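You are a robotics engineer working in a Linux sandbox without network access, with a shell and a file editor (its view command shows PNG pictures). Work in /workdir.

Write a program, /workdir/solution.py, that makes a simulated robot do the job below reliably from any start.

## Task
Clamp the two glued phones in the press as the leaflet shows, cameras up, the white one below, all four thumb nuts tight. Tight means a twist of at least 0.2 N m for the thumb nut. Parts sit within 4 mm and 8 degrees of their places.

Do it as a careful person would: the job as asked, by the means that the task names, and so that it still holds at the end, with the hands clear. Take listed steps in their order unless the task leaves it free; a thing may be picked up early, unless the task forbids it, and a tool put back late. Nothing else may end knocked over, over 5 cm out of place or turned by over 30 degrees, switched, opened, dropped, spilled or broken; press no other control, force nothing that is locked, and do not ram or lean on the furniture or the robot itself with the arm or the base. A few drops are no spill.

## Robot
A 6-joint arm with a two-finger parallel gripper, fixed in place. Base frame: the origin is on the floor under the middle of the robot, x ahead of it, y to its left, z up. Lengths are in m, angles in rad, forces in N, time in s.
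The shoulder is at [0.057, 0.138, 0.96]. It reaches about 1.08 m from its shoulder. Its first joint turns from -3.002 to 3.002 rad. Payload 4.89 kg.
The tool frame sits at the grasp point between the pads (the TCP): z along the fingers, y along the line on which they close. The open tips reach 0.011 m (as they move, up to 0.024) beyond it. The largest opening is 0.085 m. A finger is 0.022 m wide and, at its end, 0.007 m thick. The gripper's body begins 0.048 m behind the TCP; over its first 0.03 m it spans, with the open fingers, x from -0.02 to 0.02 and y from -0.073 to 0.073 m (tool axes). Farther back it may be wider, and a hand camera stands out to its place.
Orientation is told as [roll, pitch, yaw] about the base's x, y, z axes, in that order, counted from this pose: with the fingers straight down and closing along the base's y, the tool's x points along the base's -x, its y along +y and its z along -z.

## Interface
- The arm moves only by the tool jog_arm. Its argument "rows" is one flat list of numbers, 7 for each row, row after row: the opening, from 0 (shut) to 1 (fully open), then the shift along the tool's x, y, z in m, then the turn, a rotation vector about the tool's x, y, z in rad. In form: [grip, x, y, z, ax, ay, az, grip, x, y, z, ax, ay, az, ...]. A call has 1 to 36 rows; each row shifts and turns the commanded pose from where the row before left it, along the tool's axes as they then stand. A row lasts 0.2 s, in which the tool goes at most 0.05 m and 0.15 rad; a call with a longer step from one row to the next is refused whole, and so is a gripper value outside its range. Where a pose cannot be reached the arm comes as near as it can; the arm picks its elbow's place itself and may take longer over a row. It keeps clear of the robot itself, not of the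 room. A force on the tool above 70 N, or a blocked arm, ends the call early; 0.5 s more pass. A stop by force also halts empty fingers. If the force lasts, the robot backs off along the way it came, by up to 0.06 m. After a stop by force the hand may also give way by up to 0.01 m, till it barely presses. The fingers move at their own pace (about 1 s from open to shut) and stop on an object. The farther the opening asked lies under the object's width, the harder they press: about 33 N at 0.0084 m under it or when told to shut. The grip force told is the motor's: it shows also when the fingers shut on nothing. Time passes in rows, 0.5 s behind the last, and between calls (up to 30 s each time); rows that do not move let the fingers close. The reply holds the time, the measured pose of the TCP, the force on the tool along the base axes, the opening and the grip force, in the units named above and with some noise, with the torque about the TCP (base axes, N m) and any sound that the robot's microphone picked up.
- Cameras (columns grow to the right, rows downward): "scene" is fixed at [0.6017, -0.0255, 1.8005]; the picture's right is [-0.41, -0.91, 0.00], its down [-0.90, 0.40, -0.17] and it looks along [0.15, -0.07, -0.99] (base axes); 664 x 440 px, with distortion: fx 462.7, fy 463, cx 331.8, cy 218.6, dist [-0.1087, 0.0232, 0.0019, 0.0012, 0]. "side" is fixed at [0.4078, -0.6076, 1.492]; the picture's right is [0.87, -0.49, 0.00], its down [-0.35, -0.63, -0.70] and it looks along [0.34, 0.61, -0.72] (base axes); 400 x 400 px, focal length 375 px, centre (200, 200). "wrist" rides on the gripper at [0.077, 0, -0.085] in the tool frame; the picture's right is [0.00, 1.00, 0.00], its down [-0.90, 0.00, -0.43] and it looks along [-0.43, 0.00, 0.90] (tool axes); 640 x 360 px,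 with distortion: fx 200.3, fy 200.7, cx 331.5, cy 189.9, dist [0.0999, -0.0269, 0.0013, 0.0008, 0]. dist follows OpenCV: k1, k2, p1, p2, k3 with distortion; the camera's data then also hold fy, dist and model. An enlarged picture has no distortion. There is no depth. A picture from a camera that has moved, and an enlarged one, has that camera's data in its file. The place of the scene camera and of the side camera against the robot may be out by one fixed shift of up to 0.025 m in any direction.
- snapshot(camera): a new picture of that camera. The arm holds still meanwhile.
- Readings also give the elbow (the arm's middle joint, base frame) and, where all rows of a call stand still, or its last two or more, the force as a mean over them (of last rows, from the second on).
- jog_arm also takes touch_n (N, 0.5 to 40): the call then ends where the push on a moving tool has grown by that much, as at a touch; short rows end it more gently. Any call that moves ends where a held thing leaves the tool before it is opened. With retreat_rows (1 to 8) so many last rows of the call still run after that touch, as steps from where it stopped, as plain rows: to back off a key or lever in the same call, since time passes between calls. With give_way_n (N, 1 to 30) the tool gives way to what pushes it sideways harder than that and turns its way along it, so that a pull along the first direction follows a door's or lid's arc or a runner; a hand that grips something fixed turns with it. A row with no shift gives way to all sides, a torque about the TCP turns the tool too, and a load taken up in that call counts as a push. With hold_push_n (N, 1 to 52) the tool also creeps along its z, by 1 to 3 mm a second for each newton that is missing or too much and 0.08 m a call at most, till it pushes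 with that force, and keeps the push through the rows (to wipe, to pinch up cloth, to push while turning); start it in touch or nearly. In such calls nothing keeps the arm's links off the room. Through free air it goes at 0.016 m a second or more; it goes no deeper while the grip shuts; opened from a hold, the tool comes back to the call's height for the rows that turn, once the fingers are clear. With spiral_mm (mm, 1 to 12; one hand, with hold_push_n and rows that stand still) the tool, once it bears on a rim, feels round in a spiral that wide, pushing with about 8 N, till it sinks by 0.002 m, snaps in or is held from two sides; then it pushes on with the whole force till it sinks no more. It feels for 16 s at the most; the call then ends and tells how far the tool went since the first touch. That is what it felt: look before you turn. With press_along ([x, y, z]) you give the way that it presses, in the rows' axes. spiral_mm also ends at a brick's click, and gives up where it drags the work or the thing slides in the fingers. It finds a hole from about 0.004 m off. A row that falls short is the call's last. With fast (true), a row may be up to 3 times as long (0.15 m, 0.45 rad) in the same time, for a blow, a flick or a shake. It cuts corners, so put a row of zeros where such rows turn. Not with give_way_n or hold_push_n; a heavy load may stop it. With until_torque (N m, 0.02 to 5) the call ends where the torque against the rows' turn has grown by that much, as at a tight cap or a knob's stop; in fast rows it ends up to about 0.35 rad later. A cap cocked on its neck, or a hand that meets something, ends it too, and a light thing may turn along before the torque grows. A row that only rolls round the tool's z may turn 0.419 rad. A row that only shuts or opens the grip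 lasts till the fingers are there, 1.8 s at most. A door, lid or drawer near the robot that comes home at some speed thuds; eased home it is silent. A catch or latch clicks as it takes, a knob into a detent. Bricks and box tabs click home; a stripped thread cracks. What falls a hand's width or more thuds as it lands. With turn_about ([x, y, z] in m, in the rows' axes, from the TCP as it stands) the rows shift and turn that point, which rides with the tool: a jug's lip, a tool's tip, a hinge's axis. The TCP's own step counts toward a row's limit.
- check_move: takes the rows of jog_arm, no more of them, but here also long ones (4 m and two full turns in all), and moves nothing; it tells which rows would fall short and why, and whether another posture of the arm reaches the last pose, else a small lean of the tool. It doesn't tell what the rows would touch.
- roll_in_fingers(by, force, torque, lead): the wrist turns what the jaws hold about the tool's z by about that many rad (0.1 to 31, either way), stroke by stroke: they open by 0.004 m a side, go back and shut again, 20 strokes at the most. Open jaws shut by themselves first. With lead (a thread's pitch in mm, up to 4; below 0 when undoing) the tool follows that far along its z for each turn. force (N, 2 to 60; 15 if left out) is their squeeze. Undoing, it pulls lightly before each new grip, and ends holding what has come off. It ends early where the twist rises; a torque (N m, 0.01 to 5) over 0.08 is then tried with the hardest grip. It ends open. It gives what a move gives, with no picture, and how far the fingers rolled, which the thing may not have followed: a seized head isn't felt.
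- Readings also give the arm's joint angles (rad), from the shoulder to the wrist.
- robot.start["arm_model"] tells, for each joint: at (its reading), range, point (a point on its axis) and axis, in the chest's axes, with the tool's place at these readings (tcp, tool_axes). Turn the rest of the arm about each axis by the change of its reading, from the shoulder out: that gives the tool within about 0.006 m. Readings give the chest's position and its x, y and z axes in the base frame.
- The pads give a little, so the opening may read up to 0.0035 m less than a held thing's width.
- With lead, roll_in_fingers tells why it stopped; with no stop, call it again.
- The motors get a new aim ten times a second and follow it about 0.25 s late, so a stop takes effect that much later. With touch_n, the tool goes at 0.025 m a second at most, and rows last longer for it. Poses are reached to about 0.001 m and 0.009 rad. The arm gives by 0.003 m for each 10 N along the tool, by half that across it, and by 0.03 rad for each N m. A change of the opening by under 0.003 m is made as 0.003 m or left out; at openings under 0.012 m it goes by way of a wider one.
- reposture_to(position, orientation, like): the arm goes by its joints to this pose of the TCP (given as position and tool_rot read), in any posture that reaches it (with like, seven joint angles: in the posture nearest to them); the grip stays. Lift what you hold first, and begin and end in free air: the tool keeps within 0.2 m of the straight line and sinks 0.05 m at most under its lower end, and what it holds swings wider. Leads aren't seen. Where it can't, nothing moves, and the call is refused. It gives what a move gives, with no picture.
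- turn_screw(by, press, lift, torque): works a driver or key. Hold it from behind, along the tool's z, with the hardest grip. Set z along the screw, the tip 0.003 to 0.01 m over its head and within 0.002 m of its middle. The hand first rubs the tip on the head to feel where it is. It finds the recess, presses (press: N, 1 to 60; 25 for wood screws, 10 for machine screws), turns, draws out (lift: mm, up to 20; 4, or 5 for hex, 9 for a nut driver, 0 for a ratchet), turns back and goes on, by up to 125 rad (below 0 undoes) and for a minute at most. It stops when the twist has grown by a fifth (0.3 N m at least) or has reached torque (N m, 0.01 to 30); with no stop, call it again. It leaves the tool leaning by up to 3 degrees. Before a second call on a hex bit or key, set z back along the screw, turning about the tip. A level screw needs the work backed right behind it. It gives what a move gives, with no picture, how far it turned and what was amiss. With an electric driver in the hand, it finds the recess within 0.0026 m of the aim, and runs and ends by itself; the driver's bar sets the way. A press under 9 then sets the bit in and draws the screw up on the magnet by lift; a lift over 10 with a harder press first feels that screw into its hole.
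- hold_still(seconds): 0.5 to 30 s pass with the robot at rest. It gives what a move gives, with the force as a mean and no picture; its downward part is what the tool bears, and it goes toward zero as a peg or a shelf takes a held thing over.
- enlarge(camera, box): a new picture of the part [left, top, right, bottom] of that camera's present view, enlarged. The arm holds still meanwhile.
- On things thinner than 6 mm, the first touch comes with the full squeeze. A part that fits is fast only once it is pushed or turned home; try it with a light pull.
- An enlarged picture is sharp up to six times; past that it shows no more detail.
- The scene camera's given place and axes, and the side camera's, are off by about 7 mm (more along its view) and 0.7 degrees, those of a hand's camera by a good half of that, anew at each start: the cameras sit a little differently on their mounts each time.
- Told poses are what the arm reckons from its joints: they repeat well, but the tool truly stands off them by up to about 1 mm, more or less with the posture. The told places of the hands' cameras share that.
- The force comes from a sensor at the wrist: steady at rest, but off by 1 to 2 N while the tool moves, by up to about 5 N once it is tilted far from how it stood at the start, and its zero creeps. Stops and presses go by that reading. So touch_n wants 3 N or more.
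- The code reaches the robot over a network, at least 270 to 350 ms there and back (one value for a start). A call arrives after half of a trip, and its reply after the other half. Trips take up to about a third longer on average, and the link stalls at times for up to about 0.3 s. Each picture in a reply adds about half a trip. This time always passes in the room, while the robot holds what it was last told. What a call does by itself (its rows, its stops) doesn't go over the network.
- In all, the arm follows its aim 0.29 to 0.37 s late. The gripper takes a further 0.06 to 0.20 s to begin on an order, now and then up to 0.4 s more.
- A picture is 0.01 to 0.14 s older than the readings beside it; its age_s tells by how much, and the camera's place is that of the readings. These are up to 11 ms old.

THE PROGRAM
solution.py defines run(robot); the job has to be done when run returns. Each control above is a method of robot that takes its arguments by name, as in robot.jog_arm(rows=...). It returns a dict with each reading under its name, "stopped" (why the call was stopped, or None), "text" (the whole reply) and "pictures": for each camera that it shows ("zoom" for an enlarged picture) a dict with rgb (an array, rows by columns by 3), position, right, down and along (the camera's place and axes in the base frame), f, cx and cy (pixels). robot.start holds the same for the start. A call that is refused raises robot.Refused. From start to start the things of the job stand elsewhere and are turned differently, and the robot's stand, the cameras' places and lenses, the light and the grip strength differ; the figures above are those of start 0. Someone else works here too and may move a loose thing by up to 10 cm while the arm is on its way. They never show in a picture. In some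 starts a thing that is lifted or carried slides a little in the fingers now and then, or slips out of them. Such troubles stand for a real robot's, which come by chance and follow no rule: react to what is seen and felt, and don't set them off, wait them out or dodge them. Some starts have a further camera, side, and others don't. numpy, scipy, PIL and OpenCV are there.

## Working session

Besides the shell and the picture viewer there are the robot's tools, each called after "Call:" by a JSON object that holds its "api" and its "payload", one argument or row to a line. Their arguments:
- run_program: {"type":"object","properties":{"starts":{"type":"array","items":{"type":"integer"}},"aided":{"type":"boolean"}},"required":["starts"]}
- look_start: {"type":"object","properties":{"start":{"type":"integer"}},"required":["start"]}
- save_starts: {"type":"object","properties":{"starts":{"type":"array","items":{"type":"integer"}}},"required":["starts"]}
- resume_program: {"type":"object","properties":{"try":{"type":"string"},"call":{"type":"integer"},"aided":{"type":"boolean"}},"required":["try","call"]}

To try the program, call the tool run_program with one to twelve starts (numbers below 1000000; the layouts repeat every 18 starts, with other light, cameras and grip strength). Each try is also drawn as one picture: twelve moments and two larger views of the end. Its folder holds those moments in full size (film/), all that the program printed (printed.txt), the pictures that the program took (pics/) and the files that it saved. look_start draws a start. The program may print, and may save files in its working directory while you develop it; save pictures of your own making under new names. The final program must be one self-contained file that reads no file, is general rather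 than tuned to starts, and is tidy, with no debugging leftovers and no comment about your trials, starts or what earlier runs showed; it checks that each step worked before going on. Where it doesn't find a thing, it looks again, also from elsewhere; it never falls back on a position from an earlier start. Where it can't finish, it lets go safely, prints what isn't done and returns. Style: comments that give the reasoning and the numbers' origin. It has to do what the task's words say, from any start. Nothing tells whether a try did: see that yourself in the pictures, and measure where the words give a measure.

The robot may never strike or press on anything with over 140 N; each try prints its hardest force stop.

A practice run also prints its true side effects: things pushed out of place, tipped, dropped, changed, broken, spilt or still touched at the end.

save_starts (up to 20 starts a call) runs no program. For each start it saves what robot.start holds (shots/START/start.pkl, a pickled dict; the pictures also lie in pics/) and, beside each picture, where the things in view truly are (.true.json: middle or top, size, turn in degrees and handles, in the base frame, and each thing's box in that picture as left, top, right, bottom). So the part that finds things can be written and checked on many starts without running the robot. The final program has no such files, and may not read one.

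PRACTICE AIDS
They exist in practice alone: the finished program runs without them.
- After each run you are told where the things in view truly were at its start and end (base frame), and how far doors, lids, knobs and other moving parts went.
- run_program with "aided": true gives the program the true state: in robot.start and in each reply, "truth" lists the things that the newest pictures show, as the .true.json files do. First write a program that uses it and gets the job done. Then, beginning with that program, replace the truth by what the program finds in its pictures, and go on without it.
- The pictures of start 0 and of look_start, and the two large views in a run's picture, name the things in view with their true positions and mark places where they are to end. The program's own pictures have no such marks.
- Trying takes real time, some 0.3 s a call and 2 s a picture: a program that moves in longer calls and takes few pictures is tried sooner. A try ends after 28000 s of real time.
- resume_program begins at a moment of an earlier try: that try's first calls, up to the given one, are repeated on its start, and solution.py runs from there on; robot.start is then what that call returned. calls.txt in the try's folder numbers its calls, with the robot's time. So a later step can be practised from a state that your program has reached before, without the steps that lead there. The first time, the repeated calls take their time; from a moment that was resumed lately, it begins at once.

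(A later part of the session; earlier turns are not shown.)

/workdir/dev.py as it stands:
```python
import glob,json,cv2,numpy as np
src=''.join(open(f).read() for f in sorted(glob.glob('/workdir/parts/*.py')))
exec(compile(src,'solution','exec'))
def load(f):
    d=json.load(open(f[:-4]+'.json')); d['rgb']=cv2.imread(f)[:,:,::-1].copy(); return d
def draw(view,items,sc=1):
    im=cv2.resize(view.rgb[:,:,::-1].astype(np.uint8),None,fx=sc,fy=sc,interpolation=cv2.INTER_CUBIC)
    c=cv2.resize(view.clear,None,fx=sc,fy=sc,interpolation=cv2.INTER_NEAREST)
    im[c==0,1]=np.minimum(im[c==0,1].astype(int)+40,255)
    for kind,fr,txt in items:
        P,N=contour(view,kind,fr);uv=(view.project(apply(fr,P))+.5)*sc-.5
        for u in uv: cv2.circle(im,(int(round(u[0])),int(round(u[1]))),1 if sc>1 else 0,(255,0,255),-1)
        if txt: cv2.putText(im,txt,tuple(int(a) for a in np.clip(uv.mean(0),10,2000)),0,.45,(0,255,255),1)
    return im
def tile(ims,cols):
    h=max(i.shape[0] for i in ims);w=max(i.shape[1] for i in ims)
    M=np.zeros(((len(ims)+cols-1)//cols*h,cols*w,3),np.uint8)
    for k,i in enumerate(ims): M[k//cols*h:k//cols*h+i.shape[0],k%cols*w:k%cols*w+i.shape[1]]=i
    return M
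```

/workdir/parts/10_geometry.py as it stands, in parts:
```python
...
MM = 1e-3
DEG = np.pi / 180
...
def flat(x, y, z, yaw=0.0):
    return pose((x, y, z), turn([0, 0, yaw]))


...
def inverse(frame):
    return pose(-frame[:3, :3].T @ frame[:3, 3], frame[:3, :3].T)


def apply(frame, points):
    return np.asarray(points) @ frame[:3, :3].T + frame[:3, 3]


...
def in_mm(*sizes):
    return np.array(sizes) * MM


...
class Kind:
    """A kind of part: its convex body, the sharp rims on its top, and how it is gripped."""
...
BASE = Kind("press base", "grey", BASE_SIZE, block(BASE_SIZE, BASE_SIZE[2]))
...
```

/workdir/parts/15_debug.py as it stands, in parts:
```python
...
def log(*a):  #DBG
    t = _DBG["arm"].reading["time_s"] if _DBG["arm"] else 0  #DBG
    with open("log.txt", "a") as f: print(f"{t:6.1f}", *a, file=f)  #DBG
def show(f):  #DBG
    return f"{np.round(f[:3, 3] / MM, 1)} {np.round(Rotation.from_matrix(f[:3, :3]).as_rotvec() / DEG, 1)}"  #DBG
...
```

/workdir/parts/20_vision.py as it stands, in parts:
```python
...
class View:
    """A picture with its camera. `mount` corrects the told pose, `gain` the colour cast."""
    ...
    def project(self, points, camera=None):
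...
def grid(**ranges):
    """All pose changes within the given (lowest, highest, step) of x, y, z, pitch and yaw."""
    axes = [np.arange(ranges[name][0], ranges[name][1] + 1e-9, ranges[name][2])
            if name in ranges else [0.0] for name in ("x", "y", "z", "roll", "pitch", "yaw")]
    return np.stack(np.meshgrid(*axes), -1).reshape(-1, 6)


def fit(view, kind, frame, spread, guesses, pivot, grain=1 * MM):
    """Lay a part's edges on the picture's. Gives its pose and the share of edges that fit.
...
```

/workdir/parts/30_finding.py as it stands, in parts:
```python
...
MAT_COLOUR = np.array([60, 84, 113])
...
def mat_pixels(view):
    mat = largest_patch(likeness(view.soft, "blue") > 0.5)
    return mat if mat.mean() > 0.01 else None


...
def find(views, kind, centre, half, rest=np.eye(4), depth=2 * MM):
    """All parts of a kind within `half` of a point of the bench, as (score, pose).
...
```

```bash
cd /workdir && cat > t14.py <<'EOF'
exec(open('dev.py').read())
import pickle,time
LEAFLET = Kind("leaflet", "white", in_mm(420, 297, 1), [in_mm((x, 0, 0), (x, 125.5, 269)) for x in (-210, 210)])
ims=[]
for i in range(18):
    st=pickle.load(open(f'shots/{i}/start.pkl','rb'))
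    th=json.load(open(glob.glob(f'shots/{i}/pics/*scene*.true.json')[0]))['things']
    pins=[t for t in th if t['name']=='stop pin']
    yaw=pins[0]['yaw']*DEG; c=np.mean([p['centre'] for p in pins],0)
    press=flat(c[0],c[1],.73,yaw)@flat(.195,-.105,0)
    v=View(st['pictures']['scene'],np.eye(4))
    mat=mat_pixels(v); v=View(st['pictures']['scene'],np.eye(4),MAT_COLOUR/np.median(v.rgb[mat],0))
    sp=find([v],BASE,press[:3,3],.15,depth=.03)
    if sp:
        s=sp[0][1]
        if s[:2,1]@press[:2,1]<0: s=s@flat(0,0,0,np.pi)
        v.camera=press@inverse(s)@v.camera
    t0=time.time()
    g=press@flat(.05,.2,0)
    fr,sh=fit(v,LEAFLET,g,[.05,.05,.003,0.01,0,.2],grid(x=(-.12,.12,.005),y=(-.07,.07,.004),yaw=(-.35,.35,.02)),g,4*MM)
    print(i,round(sh,2),show(inverse(press)@fr),round(time.time()-t0,1))
    im=draw(v,[(LEAFLET,fr,str(i))],1); c=v.project(apply(press,[.05,.2,.1])).astype(int)
    im=cv2.copyMakeBorder(im,200,200,200,200,0); ims.append(im[c[1]+60:c[1]+340,c[0]+50:c[0]+350])
cv2.imwrite('/tmp/m.png',tile(ims,6))
EOF
python3 t14.py
```

```text
0 0.71 [ 53.  197.7  -5.3] [0.9 0.  1.5] 2.5
1 0.91 [  7.4 168.2  -5.3] [-2.4  0.   1.5] 2.2
2 0.68 [ 29.3 178.1   3.2] [ 0.1  0.  -1.1] 2.5
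3 0.84 [  7.3 176.2  -1.8] [-0.8  0.  -3.9] 1.7
4 0.6 [ 31.2 184.2   6.2] [0.5 0.  4.2] 2.2
5 0.75 [  8.1 218.7  -0.4] [ -0.1   0.  -12.1] 2.1
6 0.69 [ 93.8 196.3   4.5] [-0.6  0.   2.6] 2.3
7 0.65 [ 70.1 193.8   4.9] [-0.8  0.   3.3] 2.5
8 0.91 [ 81.7 183.   -3.2] [-1.8  0.   6.6] 2.4
9 0.66 [ -6.3 175.8   5.3] [-0.8  0.  -2.1] 2.1
10 0.62 [ 94.3 170.6   4.2] [-0.5  0.  -4.3] 1.8
11 0.69 [ 76.9 195.8  -0.7] [ 0.6  0.  -3.9] 1.6
12 0.61 [ 34.9 199.9   6.3] [-0.6  0.  11. ] 2.4
13 0.61 [-32.8 184.4   2.4] [-0.   0.  -6.9] 2.3
14 0.65 [ 18.7 202.4   4.5] [ 1.1  0.  -1.9] 2.0
15 0.94 [ -4.7 188.   -2.1] [-1.9  0.  10. ] 2.1
16 0.7 [ 18.7 205.8   5.6] [ 1.2  0.  -9.6] 2.4
17 0.72 [  4.  214.5   3. ] [0.7 0.  6.4] 2.5
```

View /tmp/m.png

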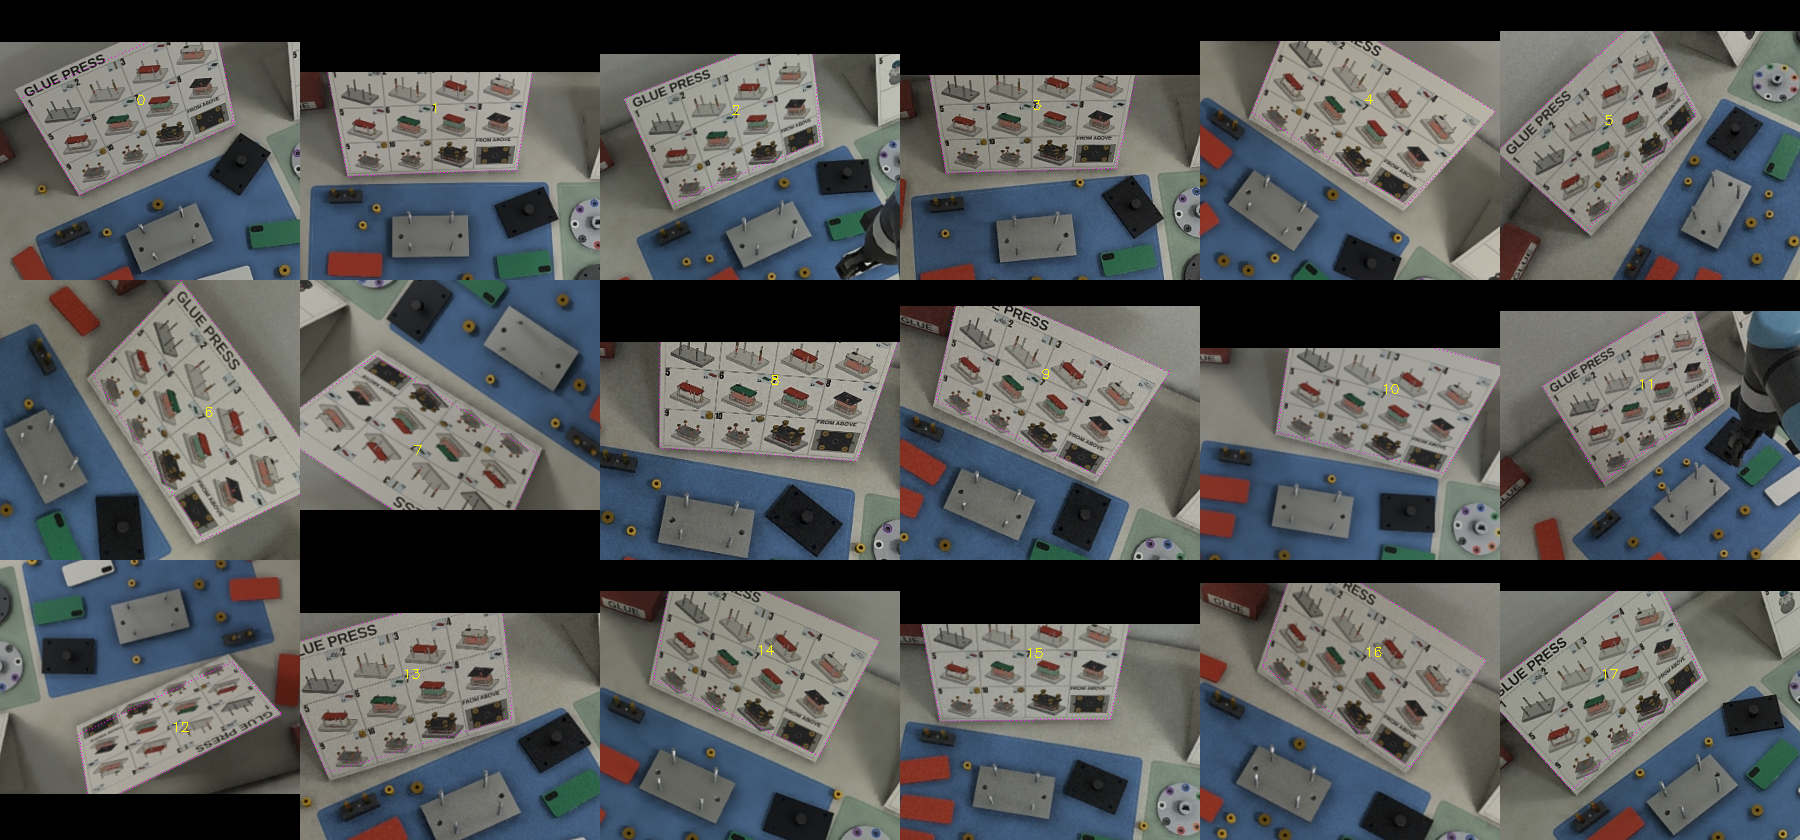

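```bash
cd /workdir
cat > stats.py <<'EOF'
import sys,glob,re,collections,numpy as np
S=collections.defaultdict(list)
for f in sorted(glob.glob(f'runs/{sys.argv[1]}_start*/log.txt')):
    kind=None
    for l in open(f):
        if '=== mount' in l: kind=re.search(r'mount (.*) real',l)[1]
        if m:=re.search(r'sight (\D+) ([\d.]+) \[',l): S['sight '+m[1]].append(float(m[2]))
        if m:=re.search(r'held (\D+) ([\d.]+) \[([^\]]*)\] \[([^\]]*)\]',l):
            S['held '+m[1]].append(float(m[2])); a=[float(x) for x in m[3].split()];b=[float(x) for x in m[4].split()]
            S['held x '+m[1]].append(a[0]);S['held z '+m[1]].append(a[2]);S['held pitch '+m[1]].append(b[1])
        if m:=re.search(r'insert short (\S+)',l): S['short '+kind].append(float(m[1]))
        if m:=re.search(r'nut sunk (\S+)',l): S['sunk'].append(float(m[1]))
        if m:=re.search(r'stroke 0 short (\S+)',l): S['stroke0'].append(float(m[1]))
for k in sorted(S):
    v=np.sort(S[k]); print(f'{k:26s} n={len(v):3d}',v[:3],np.round(np.median(v),2),v[-3:])
EOF
python3 stats.py 012; cat runs/012_start*/gaps.txt | grep False | tr -d '[]' | awk '{if ($2*$2+$3*$3+$4*$4<25) print $2,$3,$4,$5,$6,$7}' | python3 -c "
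import sys,numpy as np
a=np.loadtxt(sys.stdin); print(len(a),a.std(0).round(2),np.percentile(abs(a),[90,99],axis=0).round(2))"; grep -h settle runs/012_start*/log.txt | wc -l;  grep -h -E "insert short|nut sunk" runs/012_start*/log.txt | wc -l
```

```text
held buffer sleeve         n= 28 [0.79 0.79 0.8 ] 0.86 [0.93 0.94 0.94]
held green phone           n= 11 [0.8  0.81 0.82] 0.88 [0.9  0.9  0.91]
held pitch buffer sleeve   n= 28 [-0.7 -0.7 -0.7] -0.4 [-0.1 -0.1 -0.1]
held pitch green phone     n= 11 [-0.4 -0.4 -0.3] -0.1 [0.2 0.2 0.3]
held pitch press plate     n=  6 [-0.3 -0.3 -0.3] -0.2 [-0.1 -0.   0.1]
held pitch silicone pad    n= 43 [-2.7 -0.8 -0.7] -0.1 [0.2 0.2 0.4]
held pitch stop pin        n= 25 [-9.3 -1.3 -0.9] -0.2 [0.1 8.6 8.6]
held pitch thumb nut       n= 20 [-0.6 -0.4 -0.3] 0.05 [0.5 0.6 0.7]
held pitch white phone     n=  8 [-0.3 -0.3 -0.2] -0.15 [-0.1 -0.1 -0.1]
held press plate           n=  6 [0.85 0.87 0.87] 0.88 [0.88 0.91 0.94]
held silicone pad          n= 43 [0.82 0.84 0.86] 0.95 [0.97 0.98 0.99]
held stop pin              n= 25 [0.73 0.75 0.76] 0.84 [0.92 0.93 0.94]
held thumb nut             n= 20 [0.82 0.83 0.86] 0.89 [0.92 0.92 0.93]
held white phone           n=  8 [0.81 0.81 0.83] 0.86 [0.93 0.95 0.95]
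held x buffer sleeve       n= 28 [-0.5 -0.4 -0.2] 0.1 [0.6 1.1 1.2]
held x green phone         n= 11 [-1.8 -1.3 -0.7] 0.0 [2.  2.2 2.4]
held x press plate         n=  6 [-0.4 -0.1  0. ] 0.35 [0.7 1.  1.5]
held x silicone pad        n= 43 [-1.1 -0.9 -0.6] 0.0 [0.8 0.9 1.7]
held x stop pin            n= 25 [-5.6 -5.6 -1.1] -0.5 [-0.   0.5  5.4]
held x thumb nut           n= 20 [-1.7 -1.6 -1.5] -0.7 [-0.1  0.1  0.2]
held x white phone         n=  8 [-0.2  0.1  0.5] 0.85 [1.3 1.3 2.1]
held z buffer sleeve       n= 28 [-0.8 -0.7 -0.6] -0.3 [0.2 0.2 0.3]
held z green phone         n= 11 [-0.7 -0.7 -0.7] -0.5 [-0.1  0.1  0.1]
held z press plate         n=  6 [-1.5 -1.4 -1.4] -1.3 [-1.2 -1.  -1. ]
held z silicone pad        n= 43 [-0.8 -0.7 -0.6] -0.1 [0.4 1.2 2.7]
held z stop pin            n= 25 [-2.7 -1.1 -0.2] 0.4 [0.9 1.  2.9]
held z thumb nut           n= 20 [0.1 0.2 0.3] 0.7 [1.  1.1 1.6]
held z white phone         n=  8 [-1.3 -1.  -0.9] -0.85 [-0.7 -0.6  2.8]
short buffer sleeve        n= 28 [0.2 0.4 0.4] 1.15 [23.5 23.8 24.1]
short green phone          n= 11 [-0.3 -0.2 -0.2] 0.5 [47.1 47.3 47.7]
short press plate          n=  6 [0.6 0.8 1. ] 1.15 [1.3 1.4 1.5]
short silicone pad         n= 42 [-0.5 -0.3 -0.1] 0.65 [52.1 52.7 52.8]
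short stop pin             n= 24 [-0.3 -0.3 -0.3] 0.1 [ 9.6 10.1 12.7]
short white phone          n=  8 [0.8 0.9 1. ] 1.05 [1.1 1.1 1.2]
sight buffer sleeve        n= 48 [0.92 0.92 0.93] 0.99 [1. 1. 1.]
sight green phone          n= 16 [0.68 0.72 0.72] 0.84 [0.93 0.94 0.96]
sight press plate          n= 12 [0.55 0.6  0.71] 0.76 [0.82 0.84 0.9 ]
sight silicone pad         n= 61 [0.39 0.4  0.41] 0.99 [1. 1. 1.]
sight stop pin             n= 40 [0.55 0.57 0.59] 0.66 [0.71 0.72 0.73]
sight thumb nut            n= 50 [0.14 0.15 0.18] 0.82 [0.86 0.86 0.87]
sight white phone          n= 16 [0.78 0.86 0.88] 0.94 [0.96 0.96 0.99]
stroke0                    n= 20 [5.9 6.  6.1] 6.85 [7.3 7.4 9.4]
sunk                       n= 20 [1.1 1.8 1.9] 2.45 [3.3 3.5 3.7]
2229 [ 0.39  0.39  0.62  2.38  2.51 61.61] [[ 0.58  0.62  0.85  4.    4.1   5.1 ]
 [ 1.16  1.12  2.61  7.    6.67 10.57]]
254
139
```

```bash
cd /workdir && wc -l parts/*.py && cat build.py
```

```text
  182 parts/10_geometry.py
   16 parts/15_debug.py
  172 parts/20_vision.py
  161 parts/30_finding.py
  145 parts/40_arm.py
   91 parts/50_room.py
  287 parts/60_bench.py
  348 parts/70_job.py
 1402 total
import glob,sys,re
files=sorted(glob.glob('/workdir/parts/*.py'))
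src='\n\n'.join(open(f).read().strip('\n')+'\n' for f in files)
extra=[a for a in sys.argv[1:] if a.endswith('.py')]
if 'final' in sys.argv:
    src=''.join(l for l in src.splitlines(True) if '#DBG' not in l)
    src=re.sub(r'\n{4,}','\n\n\n',src)
for e in extra: src+='\n\n'+open(e).read()
open('/workdir/solution.py','w').write(src)
compile(src,'solution.py','exec'); print(len(src.splitlines()),'lines')
```

```bash
cd /workdir && cat parts/10_geometry.py parts/15_debug.py parts/20_vision.py
```

```text
"""Clamp two glued phones in the glue press, step by step as its leaflet shows.

Order: two stop pins, pad, white phone, pad, green phone, pad, press plate, four
buffer sleeves, four thumb nuts.

The scene camera gives a rough map of the bench. The hand camera, calibrated on the
press base, measures each part before it is gripped and again in the fingers, and the
hand is then placed so that the part, not the tool, meets its seat.

Units are m, rad, N and s. A pose is a 4 x 4 matrix in the robot's base frame. A part's
own frame has its origin in the middle of its underside, x along its length and z up.
"""
import cv2
import numpy as np
from scipy.ndimage import map_coordinates
from scipy.spatial.transform import Rotation

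MM = 1e-3
DEG = np.pi / 180


class Trouble(Exception):
    """A step that could not be done, in words for the final report."""


# ---------------------------------------------------------------- geometry

def turn(vector):
    return Rotation.from_rotvec(vector).as_matrix()


def pose(position=(0, 0, 0), axes=None):
    frame = np.eye(4)
    frame[:3, 3] = position
    if axes is not None:
        frame[:3, :3] = axes
    return frame


def flat(x, y, z, yaw=0.0):
    return pose((x, y, z), turn([0, 0, yaw]))


def shifted(frame, by):
    return pose(frame[:3, 3] + by, frame[:3, :3])


def inverse(frame):
    return pose(-frame[:3, :3].T @ frame[:3, 3], frame[:3, :3].T)


def apply(frame, points):
    return np.asarray(points) @ frame[:3, :3].T + frame[:3, 3]


def nudge(six):
    """The pose change for a shift and a rotation vector."""
    return pose(six[:3], turn(six[3:]))


def yaw_of(frame):
    return np.arctan2(frame[1, 0], frame[0, 0])


def lean_of(frame):
    """The angle between a part's z and the vertical."""
    return np.arccos(np.clip(frame[2, 2], -1, 1))


def wrap(angle):
    return (angle + np.pi) % (2 * np.pi) - np.pi


def angle_between(a, b):
    return Rotation.from_matrix(a[:3, :3].T @ b[:3, :3]).magnitude()


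def raised(frame, height):
    return shifted(frame, [0, 0, height])


def apart(a, b):
    """The level distance between two poses."""
    return float(np.hypot(*(a[:2, 3] - b[:2, 3])))


def ring(radius, z, half=(0.0, 0.0), centre=(0.0, 0.0)):
    """Points round a circle or, with half sizes, round a rectangle with such corners."""
    angle = (np.arange(48) + 0.5) * np.pi / 24
    way = np.c_[np.cos(angle), np.sin(angle)]
    xy = radius * way + np.sign(way) * np.maximum(np.array(half) - radius, 0) + centre
    return np.c_[xy, np.full(len(xy), z)]


def in_mm(*sizes):
    return np.array(sizes) * MM


def slab(width, height, radius, bevel):
    return [ring(radius - inset, z, np.array([128 * MM, width]) / 2 - inset)
            for z, inset in ((0, bevel), (bevel, 0), (height - bevel, 0), (height, bevel))]


def drum(radius, low, high, bevel):
    return [ring(radius - inset, z)
            for z, inset in ((low, bevel), (low + bevel, 0), (high - bevel, 0), (high, bevel))]


def block(size, *levels):
    return [ring(0, z, np.array(size[:2]) / 2) for z in levels]


class Kind:
    """A kind of part: its convex body, the sharp rims on its top, and how it is gripped."""

    def __init__(self, name, tint, size, body, rims=(), width=None, tip_height=None):
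        self.name = name
        self.tint = tint
        self.size = size
        self.body = np.vstack(body)
        self.rims = rims
        self.round = size[0] == size[1]
        self.width = width or size[1]    # as the gripper reads it
        self.tip_height = tip_height     # of the finger tips over the part's underside


# ---------------------------------------------------------------- the kit

# All sizes are measured in calibrated hand camera pictures. The press's x points to the
# right as seen from the robot, its y to the leaflet; heights count from the bench top.
BASE_SIZE = in_mm(180.3, 100.3, 18)
PIN_HOLES = in_mm((-70, 0, 6), (70, 0, 6))                 # where a seated pin's foot is
RACK_SIZE = in_mm(80, 28, 18)
RACK_HOLES = in_mm((-20, 0, 4), (20, 0, 4))
STUDS = in_mm((48, 33.5), (-48, -33.5), (-48, 33.5), (48, -33.5))    # in crosswise order
STUD_SIZE = in_mm(8, 8, 92.6)
THREAD_PITCH = 1.25 * MM                                   # M8
PLATE_SIZE = in_mm(132, 90.4, 6)
KNOB_SIZE = in_mm(24, 24, 32)
PHONE_LENS = in_mm(-45, 16, 10)                            # far left corner in the leaflet

BASE = Kind("press base", "grey", BASE_SIZE, block(BASE_SIZE, BASE_SIZE[2]))
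RACK = Kind("pin rack", "dark", RACK_SIZE, block(RACK_SIZE, 0, RACK_SIZE[2]))
PAD = Kind("silicone pad", "red", in_mm(128, 57, 8), slab(*in_mm(57, 8, 7, 1)),
           width=55 * MM, tip_height=1.5 * MM)
SQUEEZED_PAD = Kind(PAD.name, "red", PAD.size, slab(*in_mm(54.8, 8, 7, 1)))
WHITE, GREEN = (Kind(f"{tint} phone", tint, in_mm(128, 57, 10), slab(*in_mm(57, 10, 7.5, 1.8)),
                     tip_height=1.7 * MM) for tint in ("white", "green"))
PLATE = Kind("press plate", "dark", PLATE_SIZE, block(PLATE_SIZE, 0, PLATE_SIZE[2]),
             [ring(5.1 * MM, PLATE_SIZE[2], centre=stud) for stud in STUDS],
             width=KNOB_SIZE[0], tip_height=11 * MM)
PIN = Kind("stop pin", "brass", in_mm(10, 10, 54), drum(*in_mm(5, 0, 54, 1.2)),
           [ring(3.7 * MM, 54 * MM)], tip_height=36 * MM)
SLEEVE = Kind("buffer sleeve", "brass", in_mm(18, 18, 14), drum(*in_mm(9.1, 0, 14, 0.8)),
              [ring(4.4 * MM, 14 * MM)], tip_height=2.5 * MM)
NUT = Kind("thumb nut", "brass", in_mm(27, 27, 15), drum(*in_mm(13.1, 5, 15, 0.4)),
           [ring(4.3 * MM, 15 * MM)], width=26 * MM, tip_height=3 * MM)


class Part:
    """A part and its pose: on the bench, or in the hand's frame while it is held."""

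    def __init__(self, kind, frame):
        self.kind = kind
        self.frame = frame
        self.lens_evidence = 0.0

    def outline(self):
        return apply(self.frame, self.kind.body)

    def solids(self):
        sizes = [self.kind.size] + [KNOB_SIZE] * (self.kind is PLATE)
        return [(self.frame, size) for size in sizes]

    def note_lens(self, view, hand=np.eye(4)):
        """Turn a phone's frame end for end if its lens is seen at the other end."""
        if self.kind in (WHITE, GREEN):
            # Glare can whiten the lens in one view, so all views count together.
            self.lens_evidence += lens_end(view, hand @ self.frame)
            if self.lens_evidence < 0:
                self.frame = self.frame @ flat(0, 0, 0, np.pi)
                self.lens_evidence *= -1
import time as _time  #DBG
_DBG = {"arm": None, "n": 0, "t0": _time.time()}  #DBG
def log(*a):  #DBG
    t = _DBG["arm"].reading["time_s"] if _DBG["arm"] else 0  #DBG
    with open("log.txt", "a") as f: print(f"{t:6.1f}", *a, file=f)  #DBG
def show(f):  #DBG
    return f"{np.round(f[:3, 3] / MM, 1)} {np.round(Rotation.from_matrix(f[:3, :3]).as_rotvec() / DEG, 1)}"  #DBG
def sketch(view, items, tag):  #DBG
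    im = np.clip(view.rgb[:, :, ::-1], 0, 255).astype(np.uint8).copy()  #DBG
    im[view.clear == 0, 1] = np.minimum(im[view.clear == 0, 1].astype(int) + 25, 255)  #DBG
    for kind, fr in items:  #DBG
        for u in view.project(apply(fr, contour(view, kind, fr)[0])):  #DBG
            if abs(u).max() < 5000: cv2.circle(im, (int(round(u[0])), int(round(u[1]))), 1, (255, 0, 255), -1)  #DBG
    _DBG["n"] += 1  #DBG
    cv2.imwrite(f"s{_DBG['n']:03d}_{tag.replace(' ', '_')}.jpg", im)  #DBG
    return f"s{_DBG['n']:03d}"  #DBG


# ---------------------------------------------------------------- pictures

class View:
    """A picture with its camera. `mount` corrects the told pose, `gain` the colour cast."""

    def __init__(self, picture, mount, gain=1.0):
        self.rgb = (picture["rgb"] * gain).astype(np.float32)
        self.soft = cv2.GaussianBlur(self.rgb, (0, 0), 0.8)
        axes = np.array([picture["right"], picture["down"], picture["along"]], float).T
        self.told = pose(picture["position"], Rotation.from_matrix(axes).as_matrix())
        self.camera = self.told @ mount
        self.focal = np.array([picture["f"], picture.get("fy", picture["f"])], float)
        # The told centre counts from the picture's corner, arrays from a pixel's middle.
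        self.centre = np.array([picture["cx"], picture["cy"]], float) - 0.5
        self.dist = picture.get("dist")
        self.clear = np.ones(self.rgb.shape[:2], np.uint8)

    def project(self, points, camera=None):
        camera = self.camera if camera is None else camera
        local = (np.asarray(points) - camera[:3, 3]) @ camera[:3, :3]
        xy = local[..., :2] / np.maximum(local[..., 2:], 1 * MM)
        if self.dist is not None:
            k1, k2, p1, p2, k3 = self.dist
            x, y = xy[..., 0], xy[..., 1]
            r2 = x * x + y * y
            held = np.minimum(r2, 3.5)   # the polynomial folds back beyond the picture
            gain = 1 + held * (k1 + held * (k2 + held * k3))
            xy = np.stack([x * gain + 2 * p1 * x * y + p2 * (r2 + 2 * x * x),
                           y * gain + 2 * p2 * x * y + p1 * (r2 + 2 * y * y)], -1)
        return xy * self.focal + self.centre

    def scale(self, point):
        """Pixels per metre at a point."""
        return self.focal[0] / max((point - self.camera[:3, 3]) @ self.camera[:3, 2], 0.02)

    def margin(self, point):
        """How far inside the picture's border a point is seen, in pixels."""
        uv = self.project(point)
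        return min(*uv, *(self.clear.shape[::-1] - uv))

    def hide(self, corners):
        """Mark what lies behind a convex body as unseen."""
        outline = cv2.convexHull(np.clip(self.project(corners), -2e4, 2e4).astype(np.int32))
        cv2.fillConvexPoly(self.clear, outline, 0)

    def sees(self, uv):
        height, width = self.clear.shape
        u, v = np.rint(uv[..., 0]).astype(int), np.rint(uv[..., 1]).astype(int)
        inside = (u > 1) & (u < width - 2) & (v > 1) & (v < height - 2)
        return inside & (self.clear[np.clip(v, 0, height - 1), np.clip(u, 0, width - 1)] > 0)

    def sample(self, uv):
        return np.stack([map_coordinates(self.soft[..., c], [uv[..., 1], uv[..., 0]], order=1,
                                         mode="nearest") for c in range(3)], -1)

    def colour(self, frame, points):
        """The median colour at those of a part's points that are in view, or None."""
        uv = self.project(apply(frame, points))
        uv = uv[self.sees(uv)]
        return np.median(self.sample(uv), 0) if len(uv) > len(points) / 4 else None


def contour(view, kind, frame, count=160):
    """Points (part frame) on the edges that the view should show, with their normals."""
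    uv = view.project(apply(frame, kind.body)).astype(np.float32)
    loops = [(kind.body[cv2.convexHull(uv, returnPoints=False)[:, 0]], count)]
    if frame[:3, 2] @ (view.camera[:3, 3] - frame[:3, 3]) > 0.03:
        loops += [(rim, count // 3 // len(kind.rims)) for rim in kind.rims]
    points, normals = [], []
    for loop, number in loops:
        loop = np.vstack([loop, loop[:1]])
        step = np.diff(view.project(apply(frame, loop)), axis=0)
        length = np.linalg.norm(step, axis=1) + 1e-9
        run = np.r_[0, np.cumsum(length)]
        at = (np.arange(number) + 0.5) / number * run[-1]
        i = np.searchsorted(run, at) - 1
        points.append(loop[i] + (loop[i + 1] - loop[i]) * ((at - run[i]) / length[i])[:, None])
        normals.append(np.c_[step[i, 1], -step[i, 0]] / length[i, None])
    return np.vstack(points), np.vstack(normals)


def find_edges(view, uv, normals, reach):
    """The colour step on each normal within `reach` pixels: its place and if it is there."""
    steps = np.linspace(-reach, reach, 2 * int(min(max(2 * reach, 6), 24)) + 1)
    across = normals[:, None] * steps[None, :, None] + uv[:, None]
    ahead = view.sample(across + 0.6 * normals[:, None])
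    behind = view.sample(across - 0.6 * normals[:, None])
    slope = np.linalg.norm(ahead - behind, axis=2)
    peak = (slope[:, 1:-1] >= slope[:, :-2]) & (slope[:, 1:-1] >= slope[:, 2:])
    # Of two steps of like strength the nearer is meant.
    best = np.argmax(peak * slope[:, 1:-1] * (1 - 0.6 * (steps[1:-1] / reach) ** 2), 1) + 1
    row = np.arange(len(uv))
    low, top, high = (slope[row, best + k] for k in (-1, 0, 1))
    offset = steps[best] + (steps[1] - steps[0]) * np.clip(
        0.5 * (low - high) / np.minimum(low - 2 * top + high, -1e-6), -1, 1)
    # Grain alone gives steps of about 2 levels, more in bright places.
    level = ahead[row, best].mean(1)
    found = peak[row, best - 1] & (top > 3.5 + 0.025 * level) & view.sees(uv)
    return uv + normals * offset[:, None], found


def solve(misses, spread, start, width):
    """Robust least squares for misses(x) (in m), x being held near 0 by its `spread`."""
    free = np.flatnonzero(spread)
    x = np.array(start, float)
    for _ in range(4):
        miss = misses(x)
        slopes = np.stack([(misses(x + 1e-5 * np.eye(len(x))[i]) - miss) / 1e-5 for i in free], 1)
        # Neighbouring edge points share their errors: each counts as good to 1 mm only.
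        weight = 1 / (1 + (miss / width) ** 2) / MM ** 2
        hold = 1 / spread[free] ** 2
        x[free] -= np.linalg.solve(slopes.T @ (slopes * weight[:, None]) + np.diag(hold),
                                   slopes.T @ (weight * miss) + hold * x[free])
    return x


def best_guess(view, kind, frame, pivot, guesses, grain):
    """Of many changes to a part's pose, the one that lays its edges on the picture's."""
    shrink = min(1.0, 1.5 / (view.scale(frame[:3, 3]) * grain))
    small = cv2.resize(view.rgb, None, fx=shrink, fy=shrink, interpolation=cv2.INTER_AREA)
    small = cv2.GaussianBlur(np.log(small + 25), (0, 0), 0.8)
    down, right = np.gradient(small, axis=(0, 1))
    points, normals = contour(view, kind, frame, 90)
    points = apply(inverse(pivot) @ frame, points)
    moved = np.einsum("gij,pj->gpi", turn(guesses[:, 3:]), points) + guesses[:, None, :3]
    uv = view.project(apply(pivot, moved))
    seen = view.sees(uv)
    u, v = (np.clip(np.rint((uv[..., i] + 0.5) * shrink - 0.5), 0, small.shape[1 - i] - 1)
            .astype(int) for i in (0, 1))
    slope = np.linalg.norm(right[v, u] * normals[:, :1] + down[v, u] * normals[:, 1:], axis=2)
    score = (seen * slope / (slope + 0.12)).sum(1) / np.maximum(seen.sum(1), 0.5 * len(points))
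    span = np.maximum(np.abs(guesses).max(0), 1e-9)
    return guesses[np.argmax(score * (1 - 0.08 * np.linalg.norm(guesses / span, axis=1)))]


def grid(**ranges):
    """All pose changes within the given (lowest, highest, step) of x, y, z, pitch and yaw."""
    axes = [np.arange(ranges[name][0], ranges[name][1] + 1e-9, ranges[name][2])
            if name in ranges else [0.0] for name in ("x", "y", "z", "roll", "pitch", "yaw")]
    return np.stack(np.meshgrid(*axes), -1).reshape(-1, 6)


def fit(view, kind, frame, spread, guesses, pivot, grain=1 * MM):
    """Lay a part's edges on the picture's. Gives its pose and the share of edges that fit.

    The part is moved along and about the axes of `pivot`: first by the best of `guesses`,
    then finely. `spread` tells how far off each of the six may be (0: known).
    """
    scale = view.scale(frame[:3, 3])
    fine = max(0.35 * MM, 0.7 / scale)

    def placed(x):
        return pivot @ nudge(x) @ inverse(pivot) @ frame

    x = best_guess(view, kind, frame, pivot, guesses, grain)
    for reach in (2.5 * grain, 1.5 * grain, 2.5 * fine, 2 * fine):
        reach = max(reach, 2 * fine)
        points, normals = contour(view, kind, placed(x))
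        uv = view.project(apply(placed(x), points))
        seen = view.sees(uv)
        edges, found = find_edges(view, uv, normals, reach * scale)
        if found.sum() < 20:
            return frame, 0.0

        def misses(y):
            off = view.project(apply(placed(y), points[found])) - edges[found]
            return (off * normals[found]).sum(1) / scale

        x = solve(misses, np.array(spread, float), x, reach / 4)
    return placed(x), float((np.abs(misses(x)) < fine).sum() / max(seen.sum(), 0.45 * len(seen)))
```

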